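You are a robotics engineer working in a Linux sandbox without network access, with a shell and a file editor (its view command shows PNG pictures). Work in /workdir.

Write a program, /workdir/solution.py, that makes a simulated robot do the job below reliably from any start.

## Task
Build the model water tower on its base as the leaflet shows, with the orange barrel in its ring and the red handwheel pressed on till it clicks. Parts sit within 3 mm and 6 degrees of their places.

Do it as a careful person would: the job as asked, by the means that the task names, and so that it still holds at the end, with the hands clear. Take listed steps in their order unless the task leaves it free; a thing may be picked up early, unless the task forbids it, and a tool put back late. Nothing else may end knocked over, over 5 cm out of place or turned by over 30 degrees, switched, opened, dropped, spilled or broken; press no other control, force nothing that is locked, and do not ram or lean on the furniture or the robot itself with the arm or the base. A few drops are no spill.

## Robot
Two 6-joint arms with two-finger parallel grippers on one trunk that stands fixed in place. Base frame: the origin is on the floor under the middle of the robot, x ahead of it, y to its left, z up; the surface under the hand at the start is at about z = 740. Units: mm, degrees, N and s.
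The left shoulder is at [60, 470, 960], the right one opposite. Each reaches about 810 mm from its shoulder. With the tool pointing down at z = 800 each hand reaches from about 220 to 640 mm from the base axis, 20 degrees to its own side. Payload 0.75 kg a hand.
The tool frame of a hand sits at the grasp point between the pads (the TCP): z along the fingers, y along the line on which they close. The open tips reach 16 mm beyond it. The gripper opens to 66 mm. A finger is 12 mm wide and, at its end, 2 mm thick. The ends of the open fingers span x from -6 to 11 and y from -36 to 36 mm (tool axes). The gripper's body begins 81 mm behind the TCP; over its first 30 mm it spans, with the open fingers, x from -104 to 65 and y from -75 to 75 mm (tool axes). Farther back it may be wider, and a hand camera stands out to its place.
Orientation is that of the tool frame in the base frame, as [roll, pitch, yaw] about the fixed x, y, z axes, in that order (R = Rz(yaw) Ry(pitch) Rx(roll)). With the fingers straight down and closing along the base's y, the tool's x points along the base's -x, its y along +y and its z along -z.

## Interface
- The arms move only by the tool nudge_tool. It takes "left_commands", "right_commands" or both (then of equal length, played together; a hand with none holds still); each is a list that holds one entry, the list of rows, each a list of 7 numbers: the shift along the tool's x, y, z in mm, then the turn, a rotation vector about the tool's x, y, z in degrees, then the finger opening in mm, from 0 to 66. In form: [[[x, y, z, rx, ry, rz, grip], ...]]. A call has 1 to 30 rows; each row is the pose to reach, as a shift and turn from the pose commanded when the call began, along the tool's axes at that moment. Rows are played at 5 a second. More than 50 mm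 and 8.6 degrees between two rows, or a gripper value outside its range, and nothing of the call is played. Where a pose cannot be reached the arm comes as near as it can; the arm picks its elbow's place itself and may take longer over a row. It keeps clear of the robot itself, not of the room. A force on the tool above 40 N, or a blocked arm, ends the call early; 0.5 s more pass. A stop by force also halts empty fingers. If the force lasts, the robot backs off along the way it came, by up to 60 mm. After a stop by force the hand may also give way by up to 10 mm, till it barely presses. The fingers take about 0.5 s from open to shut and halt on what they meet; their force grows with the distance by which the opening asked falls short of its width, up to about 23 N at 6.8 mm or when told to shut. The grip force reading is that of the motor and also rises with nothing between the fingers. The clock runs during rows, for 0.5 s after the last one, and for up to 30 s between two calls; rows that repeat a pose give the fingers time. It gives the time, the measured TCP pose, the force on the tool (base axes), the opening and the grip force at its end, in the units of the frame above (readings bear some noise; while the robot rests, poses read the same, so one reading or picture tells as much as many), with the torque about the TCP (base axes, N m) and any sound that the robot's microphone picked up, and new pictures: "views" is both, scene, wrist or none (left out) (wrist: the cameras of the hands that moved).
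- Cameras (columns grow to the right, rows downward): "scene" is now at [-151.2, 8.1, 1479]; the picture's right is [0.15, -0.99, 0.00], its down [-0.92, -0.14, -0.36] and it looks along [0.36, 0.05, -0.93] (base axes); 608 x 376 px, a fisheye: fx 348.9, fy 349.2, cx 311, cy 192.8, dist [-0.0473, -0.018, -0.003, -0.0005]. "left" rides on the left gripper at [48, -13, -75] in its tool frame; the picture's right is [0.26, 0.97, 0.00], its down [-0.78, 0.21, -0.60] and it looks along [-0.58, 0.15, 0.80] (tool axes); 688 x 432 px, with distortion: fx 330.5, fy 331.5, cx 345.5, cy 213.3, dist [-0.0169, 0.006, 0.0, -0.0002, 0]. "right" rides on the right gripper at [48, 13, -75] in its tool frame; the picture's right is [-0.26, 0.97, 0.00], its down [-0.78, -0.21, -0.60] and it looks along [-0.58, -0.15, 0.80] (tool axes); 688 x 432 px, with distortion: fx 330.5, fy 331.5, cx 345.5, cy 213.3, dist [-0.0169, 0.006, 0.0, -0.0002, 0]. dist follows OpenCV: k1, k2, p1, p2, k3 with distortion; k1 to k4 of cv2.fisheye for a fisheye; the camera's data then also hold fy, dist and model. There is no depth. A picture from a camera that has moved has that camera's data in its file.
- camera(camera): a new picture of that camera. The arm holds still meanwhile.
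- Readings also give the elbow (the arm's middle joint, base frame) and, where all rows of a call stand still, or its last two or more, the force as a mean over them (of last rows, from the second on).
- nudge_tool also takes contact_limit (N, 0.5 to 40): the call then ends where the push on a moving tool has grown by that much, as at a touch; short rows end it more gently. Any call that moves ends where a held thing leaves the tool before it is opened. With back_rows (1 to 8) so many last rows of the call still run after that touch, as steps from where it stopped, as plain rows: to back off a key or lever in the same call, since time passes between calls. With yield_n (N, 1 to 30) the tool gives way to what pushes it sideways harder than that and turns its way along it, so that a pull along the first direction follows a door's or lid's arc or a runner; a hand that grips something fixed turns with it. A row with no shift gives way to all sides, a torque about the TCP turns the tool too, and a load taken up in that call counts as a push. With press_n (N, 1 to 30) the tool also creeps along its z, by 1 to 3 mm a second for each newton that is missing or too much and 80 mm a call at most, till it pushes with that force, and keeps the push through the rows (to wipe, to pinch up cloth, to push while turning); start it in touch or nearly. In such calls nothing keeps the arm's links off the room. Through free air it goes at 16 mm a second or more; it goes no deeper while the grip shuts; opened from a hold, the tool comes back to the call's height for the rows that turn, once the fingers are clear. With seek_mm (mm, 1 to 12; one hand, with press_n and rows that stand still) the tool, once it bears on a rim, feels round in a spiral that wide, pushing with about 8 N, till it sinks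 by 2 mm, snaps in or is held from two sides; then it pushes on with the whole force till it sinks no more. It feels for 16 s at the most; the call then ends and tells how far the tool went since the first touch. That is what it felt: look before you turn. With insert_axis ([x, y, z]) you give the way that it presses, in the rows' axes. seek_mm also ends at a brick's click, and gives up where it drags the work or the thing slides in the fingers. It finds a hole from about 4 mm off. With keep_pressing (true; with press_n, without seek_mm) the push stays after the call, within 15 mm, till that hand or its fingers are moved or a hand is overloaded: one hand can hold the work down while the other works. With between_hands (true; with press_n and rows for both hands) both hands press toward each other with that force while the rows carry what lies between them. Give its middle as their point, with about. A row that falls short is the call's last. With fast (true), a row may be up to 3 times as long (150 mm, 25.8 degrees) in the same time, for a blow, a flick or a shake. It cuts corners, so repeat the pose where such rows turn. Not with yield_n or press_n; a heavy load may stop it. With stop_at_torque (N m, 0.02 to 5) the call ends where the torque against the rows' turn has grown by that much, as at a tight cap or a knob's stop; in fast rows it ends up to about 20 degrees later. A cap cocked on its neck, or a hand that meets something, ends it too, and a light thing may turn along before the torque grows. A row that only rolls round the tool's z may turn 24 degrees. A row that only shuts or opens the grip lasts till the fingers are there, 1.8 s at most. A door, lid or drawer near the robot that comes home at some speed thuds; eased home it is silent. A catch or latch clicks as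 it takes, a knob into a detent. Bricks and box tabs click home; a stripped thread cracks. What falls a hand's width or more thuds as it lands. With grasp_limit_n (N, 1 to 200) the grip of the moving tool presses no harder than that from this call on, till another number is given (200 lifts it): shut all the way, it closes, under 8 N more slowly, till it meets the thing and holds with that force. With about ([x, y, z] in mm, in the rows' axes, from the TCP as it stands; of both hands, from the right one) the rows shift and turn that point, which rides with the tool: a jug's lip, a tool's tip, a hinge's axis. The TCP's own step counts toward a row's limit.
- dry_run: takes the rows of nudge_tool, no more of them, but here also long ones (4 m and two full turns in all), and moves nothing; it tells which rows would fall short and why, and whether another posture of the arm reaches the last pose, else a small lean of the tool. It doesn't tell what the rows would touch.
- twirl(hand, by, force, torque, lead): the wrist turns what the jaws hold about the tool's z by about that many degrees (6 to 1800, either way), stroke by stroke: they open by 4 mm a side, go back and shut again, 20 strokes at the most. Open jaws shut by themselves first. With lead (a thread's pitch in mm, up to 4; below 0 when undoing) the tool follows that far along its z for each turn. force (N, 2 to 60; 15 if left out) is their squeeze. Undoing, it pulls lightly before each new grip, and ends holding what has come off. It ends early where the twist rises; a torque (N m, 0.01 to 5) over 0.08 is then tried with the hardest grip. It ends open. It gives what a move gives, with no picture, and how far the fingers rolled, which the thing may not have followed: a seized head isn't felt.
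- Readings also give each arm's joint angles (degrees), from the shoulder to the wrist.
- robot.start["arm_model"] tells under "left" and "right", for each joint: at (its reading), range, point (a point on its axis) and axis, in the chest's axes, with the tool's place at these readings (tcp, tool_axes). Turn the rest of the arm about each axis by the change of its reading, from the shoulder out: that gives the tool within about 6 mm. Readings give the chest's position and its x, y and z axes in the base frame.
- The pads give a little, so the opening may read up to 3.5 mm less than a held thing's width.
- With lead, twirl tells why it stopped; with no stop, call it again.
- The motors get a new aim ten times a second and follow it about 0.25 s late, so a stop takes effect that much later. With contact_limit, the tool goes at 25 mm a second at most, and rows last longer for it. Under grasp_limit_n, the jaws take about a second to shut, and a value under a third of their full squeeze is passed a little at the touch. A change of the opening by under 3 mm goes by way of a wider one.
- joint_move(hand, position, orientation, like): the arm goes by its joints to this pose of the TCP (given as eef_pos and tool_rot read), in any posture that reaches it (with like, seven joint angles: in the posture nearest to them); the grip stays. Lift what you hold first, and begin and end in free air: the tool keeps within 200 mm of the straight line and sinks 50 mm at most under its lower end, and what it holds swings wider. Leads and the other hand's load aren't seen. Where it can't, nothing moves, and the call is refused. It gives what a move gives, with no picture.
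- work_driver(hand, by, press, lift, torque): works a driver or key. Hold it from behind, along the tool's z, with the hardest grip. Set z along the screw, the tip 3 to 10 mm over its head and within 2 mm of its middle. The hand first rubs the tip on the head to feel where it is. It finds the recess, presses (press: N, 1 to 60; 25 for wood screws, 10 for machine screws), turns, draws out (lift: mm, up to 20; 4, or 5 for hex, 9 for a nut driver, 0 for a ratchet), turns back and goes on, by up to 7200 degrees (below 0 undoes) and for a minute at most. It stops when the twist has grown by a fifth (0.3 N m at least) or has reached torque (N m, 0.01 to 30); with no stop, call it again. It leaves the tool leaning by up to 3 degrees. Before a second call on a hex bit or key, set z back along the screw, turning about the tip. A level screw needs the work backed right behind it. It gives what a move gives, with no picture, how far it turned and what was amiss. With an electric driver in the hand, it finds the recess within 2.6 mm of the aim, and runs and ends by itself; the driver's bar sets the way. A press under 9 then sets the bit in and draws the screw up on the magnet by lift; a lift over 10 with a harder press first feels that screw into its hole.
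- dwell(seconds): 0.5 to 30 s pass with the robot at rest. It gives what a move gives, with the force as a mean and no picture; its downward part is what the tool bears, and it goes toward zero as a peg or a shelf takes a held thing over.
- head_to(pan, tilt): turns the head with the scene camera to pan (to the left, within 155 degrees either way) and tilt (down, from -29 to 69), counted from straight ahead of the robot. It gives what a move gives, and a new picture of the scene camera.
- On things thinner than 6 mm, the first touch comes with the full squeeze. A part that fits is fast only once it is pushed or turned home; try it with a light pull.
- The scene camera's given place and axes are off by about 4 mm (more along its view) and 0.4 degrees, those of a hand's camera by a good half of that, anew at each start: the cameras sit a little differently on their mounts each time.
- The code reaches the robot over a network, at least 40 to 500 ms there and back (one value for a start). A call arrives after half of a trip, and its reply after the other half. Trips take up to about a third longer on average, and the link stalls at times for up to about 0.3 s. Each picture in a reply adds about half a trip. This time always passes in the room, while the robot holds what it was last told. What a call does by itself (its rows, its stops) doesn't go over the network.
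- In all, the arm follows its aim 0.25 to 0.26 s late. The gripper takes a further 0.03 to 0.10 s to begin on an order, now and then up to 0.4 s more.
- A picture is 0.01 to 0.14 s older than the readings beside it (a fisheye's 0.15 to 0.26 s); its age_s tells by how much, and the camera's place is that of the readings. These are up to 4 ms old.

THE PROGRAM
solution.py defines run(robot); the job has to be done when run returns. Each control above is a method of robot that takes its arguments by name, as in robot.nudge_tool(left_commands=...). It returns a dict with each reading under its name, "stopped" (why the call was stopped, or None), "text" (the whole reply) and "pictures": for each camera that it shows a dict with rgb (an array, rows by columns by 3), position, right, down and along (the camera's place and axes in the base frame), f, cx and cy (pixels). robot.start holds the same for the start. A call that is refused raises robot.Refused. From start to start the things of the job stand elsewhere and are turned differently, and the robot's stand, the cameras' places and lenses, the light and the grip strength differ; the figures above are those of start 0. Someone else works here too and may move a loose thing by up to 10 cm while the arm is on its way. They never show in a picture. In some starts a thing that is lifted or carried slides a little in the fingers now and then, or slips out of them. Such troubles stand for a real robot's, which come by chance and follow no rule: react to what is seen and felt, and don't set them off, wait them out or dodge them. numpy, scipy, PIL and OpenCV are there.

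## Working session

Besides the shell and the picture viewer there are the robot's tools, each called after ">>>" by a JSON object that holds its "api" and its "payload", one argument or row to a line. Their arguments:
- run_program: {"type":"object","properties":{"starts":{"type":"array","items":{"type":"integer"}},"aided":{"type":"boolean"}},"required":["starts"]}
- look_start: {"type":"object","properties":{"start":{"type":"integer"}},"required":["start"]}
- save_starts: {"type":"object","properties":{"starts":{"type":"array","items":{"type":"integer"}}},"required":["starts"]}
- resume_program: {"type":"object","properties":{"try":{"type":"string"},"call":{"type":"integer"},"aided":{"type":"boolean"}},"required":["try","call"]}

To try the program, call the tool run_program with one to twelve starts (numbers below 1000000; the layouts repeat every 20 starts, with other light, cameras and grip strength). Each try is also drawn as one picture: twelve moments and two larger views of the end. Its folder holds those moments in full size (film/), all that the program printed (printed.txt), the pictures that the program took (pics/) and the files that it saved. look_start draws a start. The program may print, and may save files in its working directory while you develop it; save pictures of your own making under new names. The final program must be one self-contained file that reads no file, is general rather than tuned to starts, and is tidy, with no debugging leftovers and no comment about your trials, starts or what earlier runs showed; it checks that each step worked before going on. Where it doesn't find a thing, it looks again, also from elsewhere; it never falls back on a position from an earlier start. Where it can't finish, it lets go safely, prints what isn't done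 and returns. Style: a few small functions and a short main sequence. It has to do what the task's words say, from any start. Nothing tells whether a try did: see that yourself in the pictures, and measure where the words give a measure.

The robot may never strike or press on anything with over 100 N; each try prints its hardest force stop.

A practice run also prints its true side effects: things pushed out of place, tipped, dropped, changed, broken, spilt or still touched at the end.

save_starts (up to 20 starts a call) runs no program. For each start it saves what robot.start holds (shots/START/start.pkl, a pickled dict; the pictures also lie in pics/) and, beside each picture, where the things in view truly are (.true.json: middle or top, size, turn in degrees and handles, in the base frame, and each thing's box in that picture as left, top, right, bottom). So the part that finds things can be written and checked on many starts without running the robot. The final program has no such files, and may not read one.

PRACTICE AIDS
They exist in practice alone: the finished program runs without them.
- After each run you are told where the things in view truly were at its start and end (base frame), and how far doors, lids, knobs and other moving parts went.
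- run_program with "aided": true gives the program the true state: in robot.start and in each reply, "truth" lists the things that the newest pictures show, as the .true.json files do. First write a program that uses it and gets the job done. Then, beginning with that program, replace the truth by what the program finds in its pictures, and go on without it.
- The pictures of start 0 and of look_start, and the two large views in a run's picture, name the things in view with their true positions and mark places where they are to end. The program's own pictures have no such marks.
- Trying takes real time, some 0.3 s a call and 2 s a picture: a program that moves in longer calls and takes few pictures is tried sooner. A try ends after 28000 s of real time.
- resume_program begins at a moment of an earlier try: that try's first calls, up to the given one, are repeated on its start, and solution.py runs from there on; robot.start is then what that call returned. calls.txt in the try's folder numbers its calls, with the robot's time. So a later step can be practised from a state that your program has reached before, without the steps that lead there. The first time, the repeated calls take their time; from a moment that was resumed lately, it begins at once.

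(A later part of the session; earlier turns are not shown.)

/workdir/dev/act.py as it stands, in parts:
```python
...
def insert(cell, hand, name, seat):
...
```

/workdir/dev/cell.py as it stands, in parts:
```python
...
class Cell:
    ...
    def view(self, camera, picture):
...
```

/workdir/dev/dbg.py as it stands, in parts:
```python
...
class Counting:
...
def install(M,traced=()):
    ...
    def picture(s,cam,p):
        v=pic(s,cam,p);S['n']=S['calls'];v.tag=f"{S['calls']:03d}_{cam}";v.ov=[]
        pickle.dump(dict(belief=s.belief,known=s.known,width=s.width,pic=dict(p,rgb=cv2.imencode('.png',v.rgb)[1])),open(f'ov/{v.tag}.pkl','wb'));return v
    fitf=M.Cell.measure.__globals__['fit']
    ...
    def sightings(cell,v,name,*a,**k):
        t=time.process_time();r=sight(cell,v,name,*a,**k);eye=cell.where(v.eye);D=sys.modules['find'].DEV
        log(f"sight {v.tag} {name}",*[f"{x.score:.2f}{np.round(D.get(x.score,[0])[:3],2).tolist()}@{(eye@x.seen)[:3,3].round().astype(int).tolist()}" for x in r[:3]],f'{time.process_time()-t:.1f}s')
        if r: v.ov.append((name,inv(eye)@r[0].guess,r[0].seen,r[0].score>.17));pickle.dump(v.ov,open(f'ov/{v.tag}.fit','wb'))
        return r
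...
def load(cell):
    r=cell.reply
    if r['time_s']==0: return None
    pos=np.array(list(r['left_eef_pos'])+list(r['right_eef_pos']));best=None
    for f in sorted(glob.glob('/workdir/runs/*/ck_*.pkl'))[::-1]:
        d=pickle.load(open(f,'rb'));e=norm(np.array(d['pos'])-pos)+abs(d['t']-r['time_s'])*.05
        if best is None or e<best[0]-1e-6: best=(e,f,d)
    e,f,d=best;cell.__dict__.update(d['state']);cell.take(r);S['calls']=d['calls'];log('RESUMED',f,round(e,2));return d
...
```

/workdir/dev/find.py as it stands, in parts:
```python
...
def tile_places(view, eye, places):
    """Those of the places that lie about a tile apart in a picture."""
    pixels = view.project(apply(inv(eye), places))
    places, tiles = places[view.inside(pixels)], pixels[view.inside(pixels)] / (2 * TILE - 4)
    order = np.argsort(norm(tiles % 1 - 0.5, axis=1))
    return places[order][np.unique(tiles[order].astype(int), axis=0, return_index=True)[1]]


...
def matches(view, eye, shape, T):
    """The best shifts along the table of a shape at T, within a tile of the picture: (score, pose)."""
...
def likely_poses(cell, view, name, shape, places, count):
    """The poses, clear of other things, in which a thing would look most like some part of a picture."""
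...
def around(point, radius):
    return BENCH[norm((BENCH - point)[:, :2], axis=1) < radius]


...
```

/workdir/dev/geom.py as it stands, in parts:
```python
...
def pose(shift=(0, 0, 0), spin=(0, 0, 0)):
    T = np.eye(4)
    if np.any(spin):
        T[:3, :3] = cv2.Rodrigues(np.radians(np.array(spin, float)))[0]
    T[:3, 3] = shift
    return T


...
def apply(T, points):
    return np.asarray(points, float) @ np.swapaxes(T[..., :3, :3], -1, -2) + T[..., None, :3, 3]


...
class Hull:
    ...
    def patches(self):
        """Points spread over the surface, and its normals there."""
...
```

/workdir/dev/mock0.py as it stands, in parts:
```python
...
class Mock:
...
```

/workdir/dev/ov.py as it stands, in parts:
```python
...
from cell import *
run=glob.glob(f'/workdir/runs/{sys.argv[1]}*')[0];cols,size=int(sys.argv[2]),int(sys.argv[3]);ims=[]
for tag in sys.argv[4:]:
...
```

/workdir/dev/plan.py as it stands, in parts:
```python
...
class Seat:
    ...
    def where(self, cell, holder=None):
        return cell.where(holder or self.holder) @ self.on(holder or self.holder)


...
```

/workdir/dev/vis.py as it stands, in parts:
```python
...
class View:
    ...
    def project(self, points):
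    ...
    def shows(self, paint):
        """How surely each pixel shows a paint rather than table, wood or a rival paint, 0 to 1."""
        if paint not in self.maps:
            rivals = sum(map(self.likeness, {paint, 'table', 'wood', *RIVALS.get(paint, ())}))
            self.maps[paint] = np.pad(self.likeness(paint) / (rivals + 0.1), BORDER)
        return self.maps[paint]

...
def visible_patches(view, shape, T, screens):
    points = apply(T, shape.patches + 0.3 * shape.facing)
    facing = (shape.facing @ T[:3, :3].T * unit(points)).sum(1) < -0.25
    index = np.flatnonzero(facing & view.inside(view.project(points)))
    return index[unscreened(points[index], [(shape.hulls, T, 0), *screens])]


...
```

>>> {"api": "run_program", "payload": {
  "starts": [1,3,13]
}}

```text
start 1: the program ran to its end; ended at 214 s after 85 calls; force stops 0; side effects: none; picture: runs/018_start1/film.png
truly, at the start (base frame, mm): tower base middle [531.0, 25.0, 759.0], turned 3.0 degrees; tower leg middle [580.0, 320.0, 805.0], turned -90.0 degrees; tower leg middle [580.0, 267.0, 805.0], turned -90.0 degrees; tower leg middle [580.0, 214.0, 805.0], turned -90.0 degrees; tower leg middle [580.0, 161.0, 805.0], turned -90.0 degrees; grey brace frame middle [582.0, -218.0, 762.0], turned -56.0 degrees; tower platform middle [605.0, -383.0, 767.0], turned 104.0 degrees; blue standpipe middle [505.0, 300.0, 816.0], turned -90.0 degrees; yellow model ladder middle [509.0, 200.0, 815.0], turned -90.0 degrees; green tank section middle [359.0, -245.0, 766.0], turned -102.0 degrees; cream tank section middle [476.0, -506.0, 761.0], turned 106.0 degrees; red tank roof middle [364.0, -386.0, 766.0], turned 63.0 degrees; orange model barrel middle [413.0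, 421.0, 756.0], turned 65.0 degrees; red handwheel middle [497.0, 398.0, 746.0], turned 176.0 degrees; tank board middle [505.0, -310.0, 748.0], turned -90.0 degrees
truly, at the end (base frame, mm): tower base middle [531.0, 25.0, 759.0], turned 3.0 degrees; tower leg middle [580.0, 320.0, 805.0], turned -90.0 degrees; tower leg middle [580.0, 267.0, 805.0], turned -90.0 degrees; tower leg middle [580.0, 214.0, 805.0], turned -90.0 degrees; tower leg middle [580.0, 161.0, 805.0], turned -90.0 degrees; grey brace frame middle [582.0, -218.0, 762.0], turned -56.0 degrees; tower platform middle [605.0, -383.0, 767.0], turned 104.0 degrees; blue standpipe middle [505.0, 300.0, 816.0], turned -90.0 degrees; yellow model ladder middle [509.0, 200.0, 815.0], turned -90.0 degrees; green tank section middle [359.0, -245.0, 766.0], turned -102.0 degrees; cream tank section middle [476.0, -506.0, 761.0], turned 106.0 degrees; red tank roof middle [364.0, -386.0, 766.0], turned 63.0 degrees; orange model barrel middle [413.0, 421.0, 756.0], turned 65.0 degrees; red handwheel middle [497.0, 398.0, 746.0], turned 176.0 degrees; girder board middle [505.0, 240.0, 753.0], turned -90.0 degrees; tank board middle [505.0, -310.0, 748.0], turned -90.0 degrees
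GAVE UP: the barrel is nowhere to be seen
done 0 cpu 39

start 3: the program ran to its end; ended at 432 s after 171 calls; force stops 0; side effects: none; picture: runs/018_start3/film.png
truly, at the start (base frame, mm): tower base middle [394.0, -76.0, 759.0], turned -105.0 degrees; tower leg middle [480.0, 270.0, 805.0], turned -90.0 degrees; tower leg middle [480.0, 217.0, 805.0], turned -90.0 degrees; tower leg middle [480.0, 164.0, 805.0], turned -90.0 degrees; tower leg middle [480.0, 111.0, 805.0], turned -90.0 degrees; grey brace frame middle [450.0, -307.0, 765.0], turned 21.0 degrees; tower platform middle [460.0, -542.0, 756.0], turned -2.0 degrees; blue standpipe middle [405.0, 250.0, 816.0], turned -90.0 degrees; yellow model ladder middle [409.0, 150.0, 815.0], turned -90.0 degrees; green tank section middle [335.0, -267.0, 769.0], turned -90.0 degrees; cream tank section middle [334.0, -386.0, 769.0], turned 91.0 degrees; red tank roof middle [343.0, -511.0, 767.0], turned -80.0 degrees; orange model barrel middle [535.0, 143.0, 751.0], turned -87.0 degrees; red handwheel middle [526.0, 202.0, 747.0], turned 98.0 degrees; tank board middle [410.0, -362.0, 748.0], turned -90.0 degrees; girder board middle [405.0, 190.0, 753.0], turned -90.0 degrees
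truly, at the end (base frame, mm): tower base middle [394.0, -76.0, 759.0], turned -105.0 degrees; tower leg middle [480.0, 270.0, 805.0], turned -90.0 degrees; tower leg middle [480.0, 217.0, 805.0], turned -90.0 degrees; tower leg middle [480.0, 164.0, 805.0], turned -90.0 degrees; tower leg middle [480.0, 111.0, 805.0], turned -90.0 degrees; grey brace frame middle [450.0, -307.0, 765.0], turned 21.0 degrees; tower platform middle [460.0, -542.0, 756.0], turned -2.0 degrees; blue standpipe middle [405.0, 250.0, 816.0], turned -90.0 degrees; yellow model ladder middle [409.0, 150.0, 815.0], turned -90.0 degrees; green tank section middle [335.0, -267.0, 769.0], turned -90.0 degrees; cream tank section middle [334.0, -386.0, 769.0], turned 91.0 degrees; red tank roof middle [343.0, -511.0, 767.0], turned -80.0 degrees; orange model barrel middle [535.0, 143.0, 751.0], turned -87.0 degrees; red handwheel middle [354.0, -141.0, 776.0], turned -30.0 degrees; girder board middle [405.0, 190.0, 753.0], turned -90.0 degrees; water tower leaflet middle [694.0, -86.0, 873.0], turned -78.0 degrees
the wheel slipped out; trying again
there is no way to grip the barrel; trying again
there is no way to grip the barrel; trying again
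there is no way to grip the barrel; trying again
there is no way to grip the barrel; trying again
there is no way to grip the barrel; trying again
there is no way to grip the barrel; trying again
there is no way to grip the barrel; trying again
there is no way to grip the barrel; trying again
there is no way to grip the barrel; trying again
there is no way to grip the barrel; trying again
GAVE UP: the barrel could not be fitted
done 2 cpu 137

start 13: the program ran to its end; ended at 646 s after 312 calls; force stops 0; side effects: none; picture: runs/018_start13/film.png
truly, at the start (base frame, mm): tower base middle [340.0, -18.0, 759.0], turned -180.0 degrees; tower leg middle [480.0, 320.0, 805.0], turned -90.0 degrees; tower leg middle [480.0, 267.0, 805.0], turned -90.0 degrees; tower leg middle [480.0, 214.0, 805.0], turned -90.0 degrees; tower leg middle [480.0, 161.0, 805.0], turned -90.0 degrees; grey brace frame middle [465.0, -240.0, 765.0], turned -90.0 degrees; tower platform middle [503.0, -459.0, 760.0], turned -143.0 degrees; blue standpipe middle [405.0, 300.0, 816.0], turned -90.0 degrees; yellow model ladder middle [409.0, 200.0, 815.0], turned -90.0 degrees; green tank section middle [368.0, -183.0, 769.0], turned -28.0 degrees; cream tank section middle [589.0, -274.0, 761.0], turned 55.0 degrees; red tank roof middle [314.0, -357.0, 768.0], turned -32.0 degrees; orange model barrel middle [535.0, 304.0, 751.0], turned -92.0 degrees; red handwheel middle [325.0, 90.0, 746.0], turned -102.0 degrees; girder board middle [405.0, 240.0, 753.0], turned -90.0 degrees; water tower leaflet middle [682.0, 73.0, 873.0], turned -85.0 degrees
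truly, at the end (base frame, mm): tower base middle [260.0, 74.0, 759.0], turned 30.0 degrees; tower leg middle [439.0, 402.0, 805.0], turned -100.0 degrees; tower leg middle [429.0, 346.0, 805.0], turned -100.0 degrees; tower leg middle [420.0, 298.0, 805.0], turned -100.0 degrees; tower leg middle [410.0, 246.0, 805.0], turned -100.0 degrees; grey brace frame middle [465.0, -240.0, 765.0], turned -90.0 degrees; tower platform middle [503.0, -459.0, 760.0], turned -143.0 degrees; blue standpipe middle [361.0, 396.0, 816.0], turned -99.0 degrees; yellow model ladder middle [349.0, 296.0, 815.0], turned -100.0 degrees; green tank section middle [368.0, -183.0, 769.0], turned -28.0 degrees; cream tank section middle [589.0, -274.0, 761.0], turned 55.0 degrees; red tank roof middle [314.0, -357.0, 768.0], turned -32.0 degrees; orange model barrel middle [535.0, 304.0, 751.0], turned -92.0 degrees; red handwheel middle [334.0, 92.0, 776.0], turned -75.0 degrees; girder board middle [351.0, 337.0, 753.0], turned -100.0 degrees; green rag middle [577.0, 526.0, 761.0], its own corners [[582.0, 586.0, 742.0], [495.0, 551.0, 742.0], [652.0, 547.0, 764.0], [679.0, 538.0, 741.0]], 24% lying open
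the wheel does not click; trying again
the base is not where it should be; trying again
the wheel slipped out; trying again
the base is not where it should be; trying again
there is no way to grip the barrel; trying again
there is no way to grip the barrel; trying again
there is no way to grip the barrel; trying again
there is no way to grip the barrel; trying again
there is no way to grip the barrel; trying again
there is no way to grip the barrel; trying again
there is no way to grip the barrel; trying again
there is no way to grip the barrel; trying again
there is no way to grip the barrel; trying again
there is no way to grip the barrel; trying again
GAVE UP: the barrel could not be fitted
done 2 cpu 132
```

```bash
cd /workdir/runs; grep -vE 'travel|slide' 018_start1/log.txt | cut -c1-190 | sed -n 1,200p | grep -E 'sight|see|find|!!' | awk '{$1="";print}' | cut -c1-175 | head -64
```

```text
 #5 sight 005_scene leaflet 0.33[0.66, 0.5, 1.0]@[781, -63, 743] 0.28[0.52, 0.52, 1.0]@[851, -49, 750] 0.27[0.52, 0.52, 1.0]@[848, -49, 752] 1.3s
 #5 sight 005_scene rack 0.30[0.43, 0.69, 1.0]@[503, 245, 737] 0.29[0.42, 0.69, 1.0]@[502, 244, 738] 0.29[0.42, 0.68, 1.0]@[503, 245, 737] 1.7s
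 #5 sight 005_scene base 0.23[0.37, 0.61, 1.0]@[523, 41, 740] 0.23[0.37, 0.61, 1.0]@[523, 41, 739] 0.22[0.37, 0.61, 1.0]@[522, 41, 740] 1.4s
 #5 find base
 #7 sight 007_right base 0.44[0.72, 0.62, 1.0]@[532, 34, 742] 0.44[0.72, 0.62, 1.0]@[532, 34, 742] 0.44[0.72, 0.62, 1.0]@[532, 34, 742] 1.3s
 #9 see 009_left base True m0.71 n450 d[-0.2 6.2 -5.5 0.3 1.5 4.2] sd[15.5 15.3 11.9 2.6 2.5 3.3]
 #11 see 011_left base True m0.71 n450 d[ 0.6 -0.4 0.1 0. -0.1 -0. ] sd[0.3 0.4 0.4 0.2 0.2 0.1]
 #14 see 014_left base True m0.72 n450 d[ 0.6 2.6 1. 0.2 -0.6 0.3] sd[1.5 2. 1.3 0.3 0.5 0.3]
 #16 see 016_left base True m0.72 n450 d[ 0.2 -0.4 -0.3 -0.2 -0. -0.2] sd[0.7 1.1 0.5 0.3 0.2 0.2]
 #19 see 019_right base True m0.70 n450 d[-0.6 0.1 -0.5 -0.1 0. 0. ] sd[0.6 0.6 0.6 0.3 0.2 0.1]
 #21 see 021_right base True m0.72 n450 d[-0.6 0.6 -0.9 0.1 0.1 0.1] sd[1.9 2.2 2. 0.3 0.4 0.5]
 #23 see 023_right base True m0.70 n450 d[ 0.3 0. 0.2 -0.1 -0. -0.1] sd[0.9 1. 0.9 0.3 0.3 0.2]
 #23 find rack
 #25 sight 025_left rack 0.44[0.59, 0.75, 1.0]@[510, 237, 741] 0.44[0.59, 0.75, 1.0]@[510, 237, 741] 0.42[0.57, 0.75, 1.0]@[510, 237, 741] 1.4s
 #27 see 027_left rack True m0.65 n450 d[ 0.6 -1. 0.2 -0.4 -0.4 -0.1] sd[1. 1.2 0.9 0.2 0.3 0.2]
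 #27 find platform
 #30 sight 030_scene platform 0.34[0.45, 0.76, 1.0]@[602, -380, 748] 0.33[0.44, 0.75, 1.0]@[602, -380, 747] 0.32[0.44, 0.74, 1.0]@[600, -380, 749] 1.7s
 #32 sight 032_right platform 0.29[0.52, 0.56, 1.0]@[599, -390, 756] 0.29[0.51, 0.56, 1.0]@[599, -390, 756] 0.22[0.43, 0.51, 1.0]@[599, -391, 755] 1.6s
 #34 see 034_right platform True m0.55 n450 d[-0.7 -0.4 0.1 -0.4 0.5 0. ] sd[0.6 0.6 0.6 0.3 0.3 0.2]
 #34 find frame
 #36 sight 036_scene frame 0.19[0.36, 0.53, 1.0]@[579, -213, 748] 0.19[0.35, 0.53, 1.0]@[579, -212, 749] 0.18[0.35, 0.52, 1.0]@[579, -212, 748] 0.8s
 #38 sight 038_right frame 0.30[0.59, 0.52, 1.0]@[582, -223, 754] 0.29[0.56, 0.52, 1.0]@[583, -223, 754] 0.20[0.37, 0.54, 1.0]@[589, -223, 748] 0.7s
 #40 see 040_right frame True m0.56 n450 d[-0.1 -0.5 -0.2 0.1 -0. -0.1] sd[0.6 0.7 0.6 0.3 0.2 0.2]
 #40 find green
 #42 sight 042_scene green 0.34[0.49, 0.7, 1.0]@[355, -238, 748] 0.17[0.36, 0.48, 1.0]@[651, 488, 791] 0.16[0.37, 0.45, 1.0]@[609, 495, 774] 1.2s
 #44 sight 044_right green 0.19[0.57, 0.33, 1.0]@[363, -247, 746] 0.19[0.57, 0.33, 1.0]@[363, -247, 746] 0.19[0.57, 0.33, 1.0]@[363, -247, 746] 1.2s
 #46 see 046_right green True m0.49 n450 d[ 1.2 -0.3 -0.9 0. -0.4 0. ] sd[0.6 0.7 0.6 0.3 0.3 0.2]
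 #46 find roof
 #48 sight 048_scene roof 0.36[0.44, 0.82, 1.0]@[362, -378, 747] 0.36[0.44, 0.81, 1.0]@[361, -378, 748] 0.17[0.33, 0.53, 1.0]@[847, 369, 756] 0.3s
 #50 sight 050_right roof 0.52[0.62, 0.84, 1.0]@[369, -389, 747] 0.52[0.62, 0.84, 1.0]@[369, -389, 747] 0.52[0.62, 0.84, 1.0]@[369, -389, 747] 0.6s
 #52 see 052_right roof True m0.66 n234 d[-2.3 -0.1 -0.8 0.1 0.2 0. ] sd[0.5 0.6 0.6 0.3 0.3 0.2]
 #52 find cream
 #54 sight 054_scene cream 0.21[0.38, 0.54, 1.0]@[459, -493, 748] 0.17[0.46, 0.37, 1.0]@[430, -466, 811] 0.15[0.35, 0.43, 1.0]@[529, -380, 779] 1.5s
 #56 sight 056_right cream 0.34[0.6, 0.56, 1.0]@[474, -508, 741] 0.33[0.59, 0.56, 1.0]@[474, -508, 741] 0.33[0.59, 0.56, 1.0]@[474, -508, 741] 1.2s
 #58 see 058_right cream True m0.64 n450 d[ 0.5 -0.6 -0.4 0.1 0.2 0. ] sd[0.5 0.5 0.5 0.3 0.3 0.2]
 #58 find barrel
 #60 sight 060_scene barrel 0.22[0.55, 0.4, 1.0]@[942, 471, 779] 0.15[0.52, 0.3, 1.0]@[537, 222, 744] 0.13[0.37, 0.36, 1.0]@[868, 509, 766] 0.7s
 #62 sight 062_left barrel 0.00[0.38, 0.01, 1.0]@[941, 466, 769] 0.2s
 #64 sight 064_left barrel 0.01[0.2, 0.04, 1.0]@[536, 215, 759] 0.9s
 #66 sight 066_left barrel 0.10[0.35, 0.29, 1.0]@[875, 496, 753] 0.2s
 #69 sight 069_left barrel 0.00[0.18, 0.0, 1.0]@[560, 236, 764] 0.00[0.3, 0.0, 0.96]@[596, 237, 758] 0.00[0.27, 0.0, 0.98]@[595, 269, 759] 0.7s
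 #71 sight 071_left barrel 0.16[0.41, 0.39, 1.0]@[823, 343, 783] 0.15[0.38, 0.4, 1.0]@[802, 370, 786] 0.15[0.39, 0.4, 1.0]@[801, 370, 786] 1.7s
 #73 sight 073_left barrel 1.1s
 #75 sight 075_left barrel 1.0s
 #77 sight 077_right barrel 1.1s
 #79 sight 079_right barrel 0.08[0.38, 0.2, 1.0]@[701, -181, 778] 0.04[0.41, 0.18, 0.5]@[708, -192, 768] 1.3s
 #81 sight 081_right barrel 1.1s
 #83 sight 083_right barrel 1.0s
 #85 sight 085_right barrel 0.9s
 #85 !! Trouble the barrel is nowhere to be seen
```

```bash
cd /workdir/runs; grep -n -A42 'plan wheel.*to seat' 018_start3/log.txt | cut -d- -f2- | sed -n 14,60p | grep -v 'see ' | cut -c1-170; grep -A22 -m1 'press_home' 018_start3/log.txt | cut -c1-190 | tail -8
```

```text
 291.4 #109    insert right wheel
 291.4 #109     carry right wheel
 291.4 #109      travel right
 294.1 #110     watch right wheel 8.8
 294.1 #110      travel left
 299.1 #111     pass_gate right wheel [8.8 base] 4
 301.5 #114      slide right by [ -1.5   0.6 -16.5] miss [ 0.7 -0.2  1.6] [0.1 0.1 0.1] F[1.4 0.8 2. ] w26.8
 303.4 #117      slide right by [-0.6  0.2 -4.1] miss [-1.   0.3  0.3] [-0.1 -0.   0.2] F[1.  1.3 0.7] w26.8
 304.3 #118      slide right by [ 1.  -0.3 -0.3] miss [-0.4 -0.8 -0.8] [-0.1  0.1 -0.2] F[-3.  -2.1  1. ] w26.8
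 305.3 #119      slide right by [0.4 0.8 0.8] miss [-0.2 -0.4 -0.2] [ 0.1  0.1 -0.3] F[ 0.2  1.8 -2.3] w26.8
 305.3 #119      sink right wheel 4
 306.8 #120       slide right by [ 0.2  0.4 -9.6] miss [ 0.2 -0.6  0.4] [-0.1  0.2  0.1] F[-0.1 -0.2  2.1] w26.8
 306.8 #120      sink right wheel 4
 306.8 #120     press_home right wheel
 306.8 #121      SOUND None ['heard: snap']
 308.3 #121      slide right by [-0.2  0.6 -5.4] miss [ 0.3 -0.   4. ] [-0.   0.2  0.2] F[-2.  -1.5 10.1] w26.8
 309.9 #122      slide right by [-0.3  0.  -9. ] miss [0.6 0.8 7. ] [0.1 0.  0.3] F[-4.3 -3.  12.9] w26.8
 311.4 #123      slide right by [ -0.6  -0.8 -12. ] miss [0.8 2.3 8.6] [ 0.4 -0.1  0.4] F[-3.6 -0.9 13.7] w26.5
 312.9 #124      slide right by [ -0.8  -2.3 -13.6] miss [1.1 2.8 9.4] [ 0.6 -0.4  0.4] F[-2.3 -1.2 14.2] w24.8
 314.5 #125      !! Trouble the wheel slipped out
 314.5 #125    let_go right
 314.5 #125     relax right
 323.0 #130     grip right 66 -> 65.5
 323.0 #131     sight 131_right wheel 0.32[0.8, 0.4, 1.0]@[360, -137, 771] 0.30[0.56, 0.57, 0.94]@[367, -127, 758] 0.09[0.38, 0.24, 1.0]@[376, -117, 764] 1.6s
 323.0 #131     travel right
 328.2 #132     travel left
 330.8 #134     see 134_left wheel True m0.82 n263 d[-0.2  1.6 -0.4  0.2  0.3  0. ] sd[0.7 0.6 0.7 0.6 0.6 0.2] 
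 330.8 #134     -> True
 330.8 #134   seated wheel True [-0.1  0.8  0.9  0.4  0.2  0.4]
 332.6 #135  CHECKPOINT wheel 135
```

```bash
cd /workdir/runs; grep -E 'SOUND|press_home|plan |seated' 018_start13/log.txt | cut -c1-150 | head; grep -A3 -m1 press_home 018_start13/log.txt | cut -c1-150;  cd ../dev; python3 ov.py 018_start1/ 2 700 60f 69f 73f 44
```

```text
 203.3 #86    plan base right lean 0 w21 from [347.2 -28.9 739.3] 180 tilt 0 to seat [389.2 -28.9 739.3] 180 0.2s
 246.2 #113    plan wheel left lean 0 w28 from [332.2  87.1 740.1] -0 tilt 0 to seat [315.8  -0.7 769.7] 179 0.3s
 283.2 #135     press_home left wheel
 283.2 #136      SOUND None ['heard: snap']
 298.6 #144       SOUND None ['heard: pop']
 308.2 #148     SOUND None ['heard: snap']
 332.1 #162    plan wheel left lean 0 w28 from [335.7  81.9 769.7] 44 tilt 0 to seat [316.1  -0.4 769. ] 179 0.4s
 345.0 #170     SOUND None ['heard: pop']
 416.5 #204   seated wheel False [  -2.3   -8.5    1.6    0.6   -1.7 -166. ]
 416.5 #204    plan wheel left lean 10 w28 from [337.   78.8 770.9] -135 tilt 1 to seat [334.6  87.3 769.3] 31 0.3s
 283.2 #135     press_home left wheel
 283.2 #136      SOUND None ['heard: snap']
 284.6 #136      slide left by [ 0.1 -0.5 -6.1] miss [-0.4 -0.1  3.7] [ 0.1 -0.1 -0.1] F[-1.3  2.4  9. ] w26.9
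 286.0 #137      slide left by [ 0.4  0.1 -8.7] miss [-0.2 -0.2  8.7] [ 0.  -0.2 -0. ] F[-3.3  6.1 15.9] w26.9Traceback (most recent call last):
  File "/workdir/dev/ov.py", line 8, in <module>
    opt=tag.lstrip('0123456789');n=int(tag[:len(tag)-len(opt)]);f=glob.glob(f'{run}/ov/{n:03d}_*.pkl')[0];cam=f.split('_')[-1][:-4]
                                                                  ~~~~~~~~~~~~~~~~~~~~~~~~~~~~~~~~~~~~^^^
IndexError: list index out of range
```

View /workdir/dev/v/a.png

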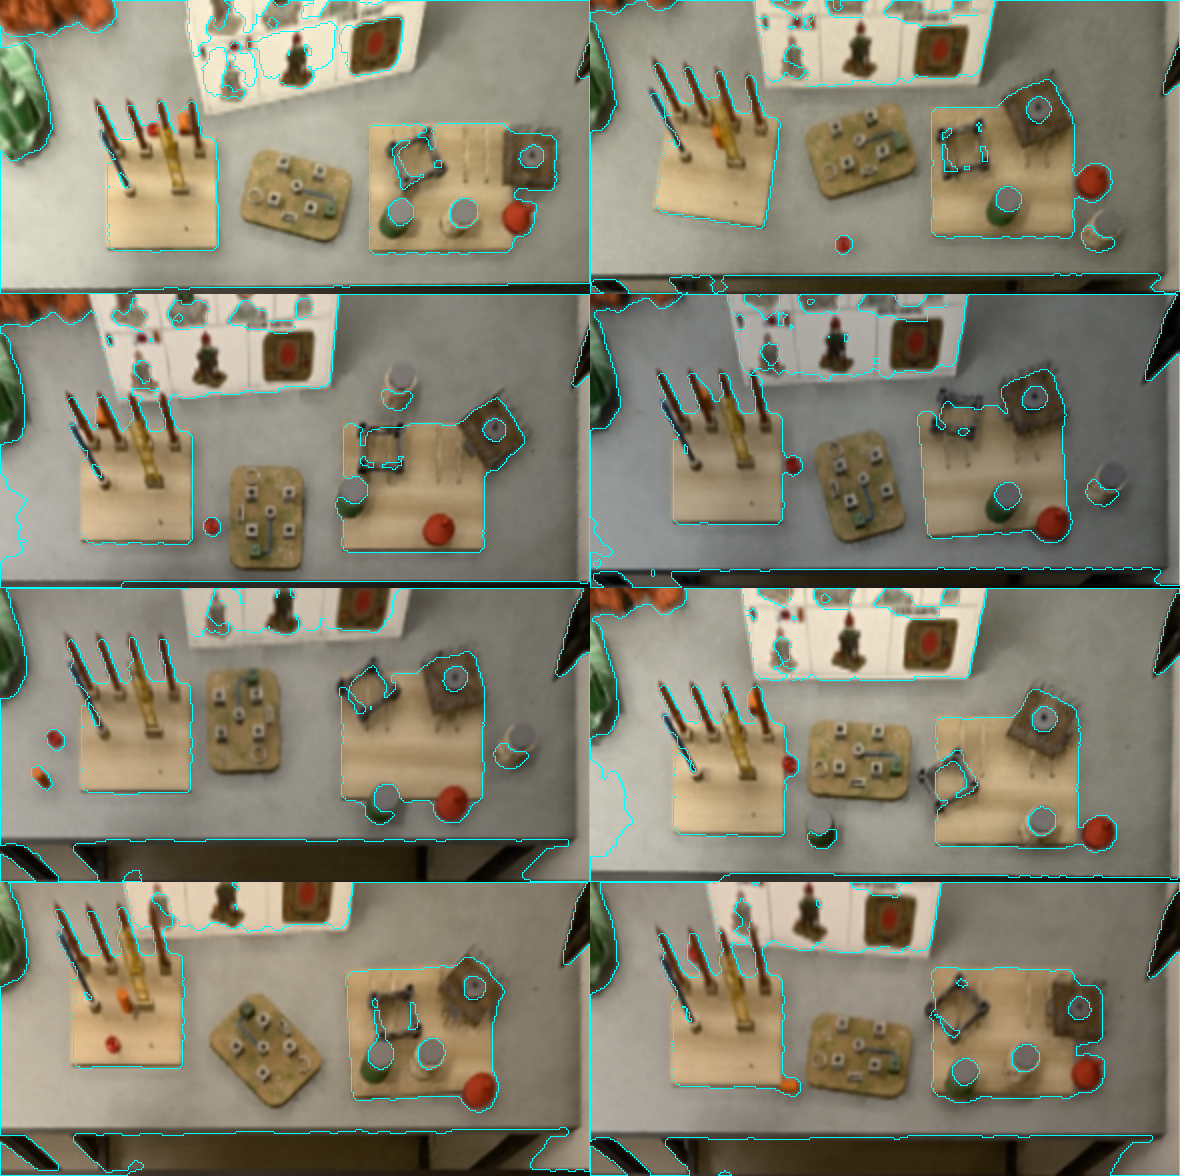

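```bash
cd /workdir/dev; sed -i "s#run=glob.glob(f'/workdir/runs/{sys.argv\[1\]}\*')\[0\]#run=f'/workdir/runs/{sys.argv[1]}'#" ov.py; python3 ov.py 018_start1 2 620 60f 69f 73f 44
```

```text
(no output)
```

View /workdir/dev/v/a.png

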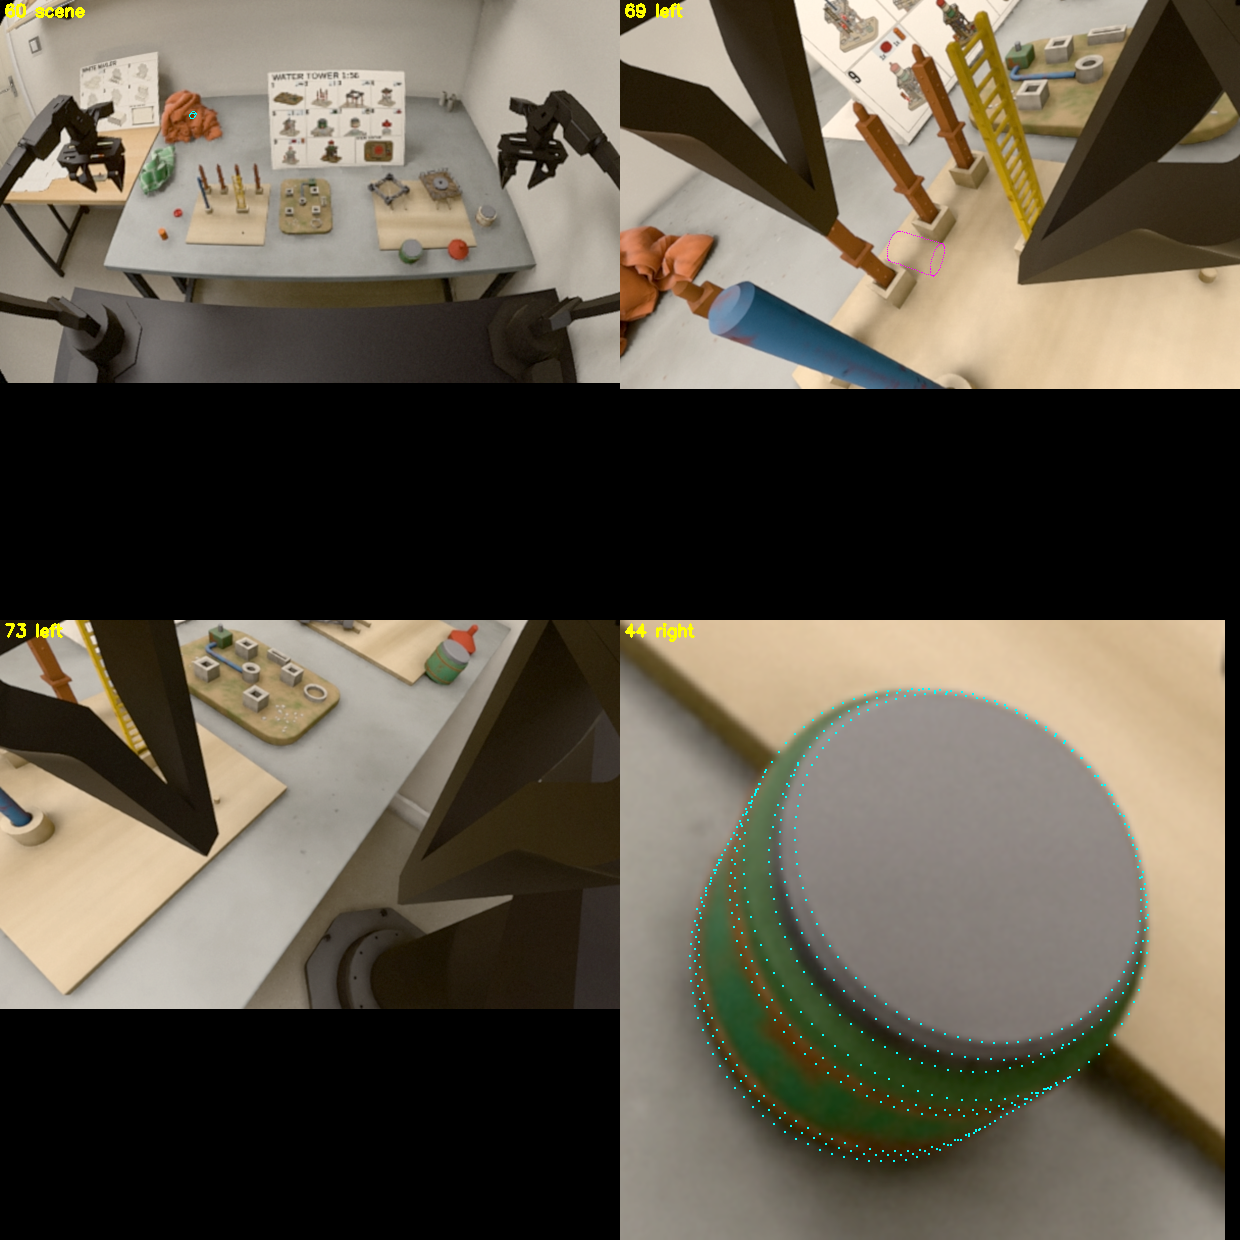

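```bash
cd /workdir/dev; cat > rp.py <<'E'
# replay helpers: c,v=at(run,n)
import sys,pickle,glob
from act import *
import mock0,find
np.set_printoptions(precision=2,suppress=True,linewidth=220)
def at(run,n):
    f=glob.glob(f'/workdir/runs/{run}/ov/{n:03d}_*.pkl')[0];P=pickle.load(open(f,'rb'));cam=f.split('_')[-1][:-4]
    c=Cell(mock0.Mock(0));c.belief,c.known,c.width=P['belief'],[k for k in P['known'] if k!='board'],P['width']
    if 'white' in P: c.whites[cam]=P['white']
    return c,c.view(cam,dict(P['pic'],rgb=cv2.imdecode(P['pic']['rgb'],1)))
E
sed -i "s/pickle.dump(dict(belief=s.belief,known=s.known,width=s.width,/pickle.dump(dict(belief=s.belief,known=s.known,width=s.width,white=v.white,/" dbg.py
python3 - <<'E'
import sys;sys.path.insert(0,'/workdir/dev')
from rp import *
c,v=at('018_start1',60)
print(v.white);print((v.colours-v.white)[225:235:2,160].T);print(v.shows('orange')[72+224:72+236,72+156:72+165])
for T in likely_poses(c,v,'barrel',THINGS['barrel'].shape,BENCH,10): print(T[:3,3].round(),end='')
eye=c.where(v.eye);print(matches(v,eye,THINGS['barrel'].shape,pose((400,400,749)))[0][0]);print(len(tile_places(v,eye,BENCH)))
c,v=at('018_start1',44);sh=THINGS['green'].shape;T=sightings(c,v,'green',around((363,-247,0),50),4)[0].seen;i=visible_patches(v,sh,T,[]);x,y=v.project(apply(T,sh.patches[i])).astype(int).T
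g=sh.paints[i]=='green';print(np.c_[(v.colours-v.white)[y,x][g],v.shows('green')[y+72,x+72][g]][::2].T)
E
```

```text
[ 0.03 -0.08  4.93]
[[ 0.44  0.57  0.73  0.77  0.59]
 [-0.37 -0.65 -1.43 -1.74 -0.74]
 [-0.04 -0.24 -0.79 -1.05 -0.86]]
[[0.   0.03 0.08 0.07 0.01 0.   0.   0.   0.  ]
 [0.06 0.43 0.64 0.62 0.38 0.04 0.   0.   0.  ]
 [0.33 0.72 0.79 0.79 0.74 0.38 0.   0.   0.  ]
 [0.43 0.77 0.82 0.83 0.83 0.68 0.04 0.   0.  ]
 [0.26 0.77 0.84 0.86 0.85 0.68 0.2  0.   0.  ]
 [0.04 0.68 0.84 0.88 0.87 0.7  0.28 0.01 0.  ]
 [0.   0.34 0.74 0.85 0.85 0.7  0.32 0.05 0.  ]
 [0.   0.02 0.54 0.75 0.79 0.7  0.39 0.14 0.  ]
 [0.   0.   0.15 0.56 0.71 0.65 0.36 0.14 0.  ]
 [0.   0.   0.01 0.32 0.5  0.45 0.23 0.05 0.  ]
 [0.   0.   0.   0.02 0.18 0.16 0.04 0.   0.  ]
 [0.   0.   0.   0.   0.   0.   0.   0.   0.  ]]
[847. 521. 760.][877. 513. 760.][934. 482. 760.][847. 528. 760.][560. 224. 760.][877. 520. 760.][888. 512. 760.][857. 512. 760.][988. 495. 760.][543. 219. 749.]0.046962027
31
[[ 0.3   0.29  0.25  0.34  0.52 -0.    0.06]
 [-1.41 -1.4  -0.92 -0.85 -1.48 -0.23 -1.02]
 [-1.57 -1.68 -1.93 -1.15 -1.58 -1.3  -1.43]
 [ 0.    0.    0.    0.01  0.    0.48  0.12]]
```

```bash
cd /workdir/dev; wc -l *.py | tail -50
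```

```text
    20 cal4.py
    33 calib.py
    33 calib2.py
   324 cell.py
    53 collect1.py
     9 crop.py
    31 data10.py
   112 dbg.py
    34 exp1.py
   172 find.py
    23 fric.py
   202 geom.py
   131 geom_old.py
    16 handov.py
    29 ja.py
    17 ja2.py
    23 ja3.py
    47 kin.py
    33 kin0.py
   142 kit.py
    18 m_base.py
    25 m_base2.py
    15 m_base3.py
    16 main1.py
    46 mk.py
    32 mock0.py
    72 models.py
    14 mont.py
    26 ov.py
    25 pc1.py
    15 pl1.py
    43 pl2.py
   141 plan.py
    18 plot.py
    13 ps1.py
    49 ps2.py
    16 ps3.py
    14 refit.py
    10 rp.py
     6 sub.py
    10 t1.py
    28 t2.py
     9 t3.py
    12 tb.py
    30 tf1.py
    20 tf2.py
    10 tf3.py
    47 tools.py
   266 vis.py
  3326 total
```

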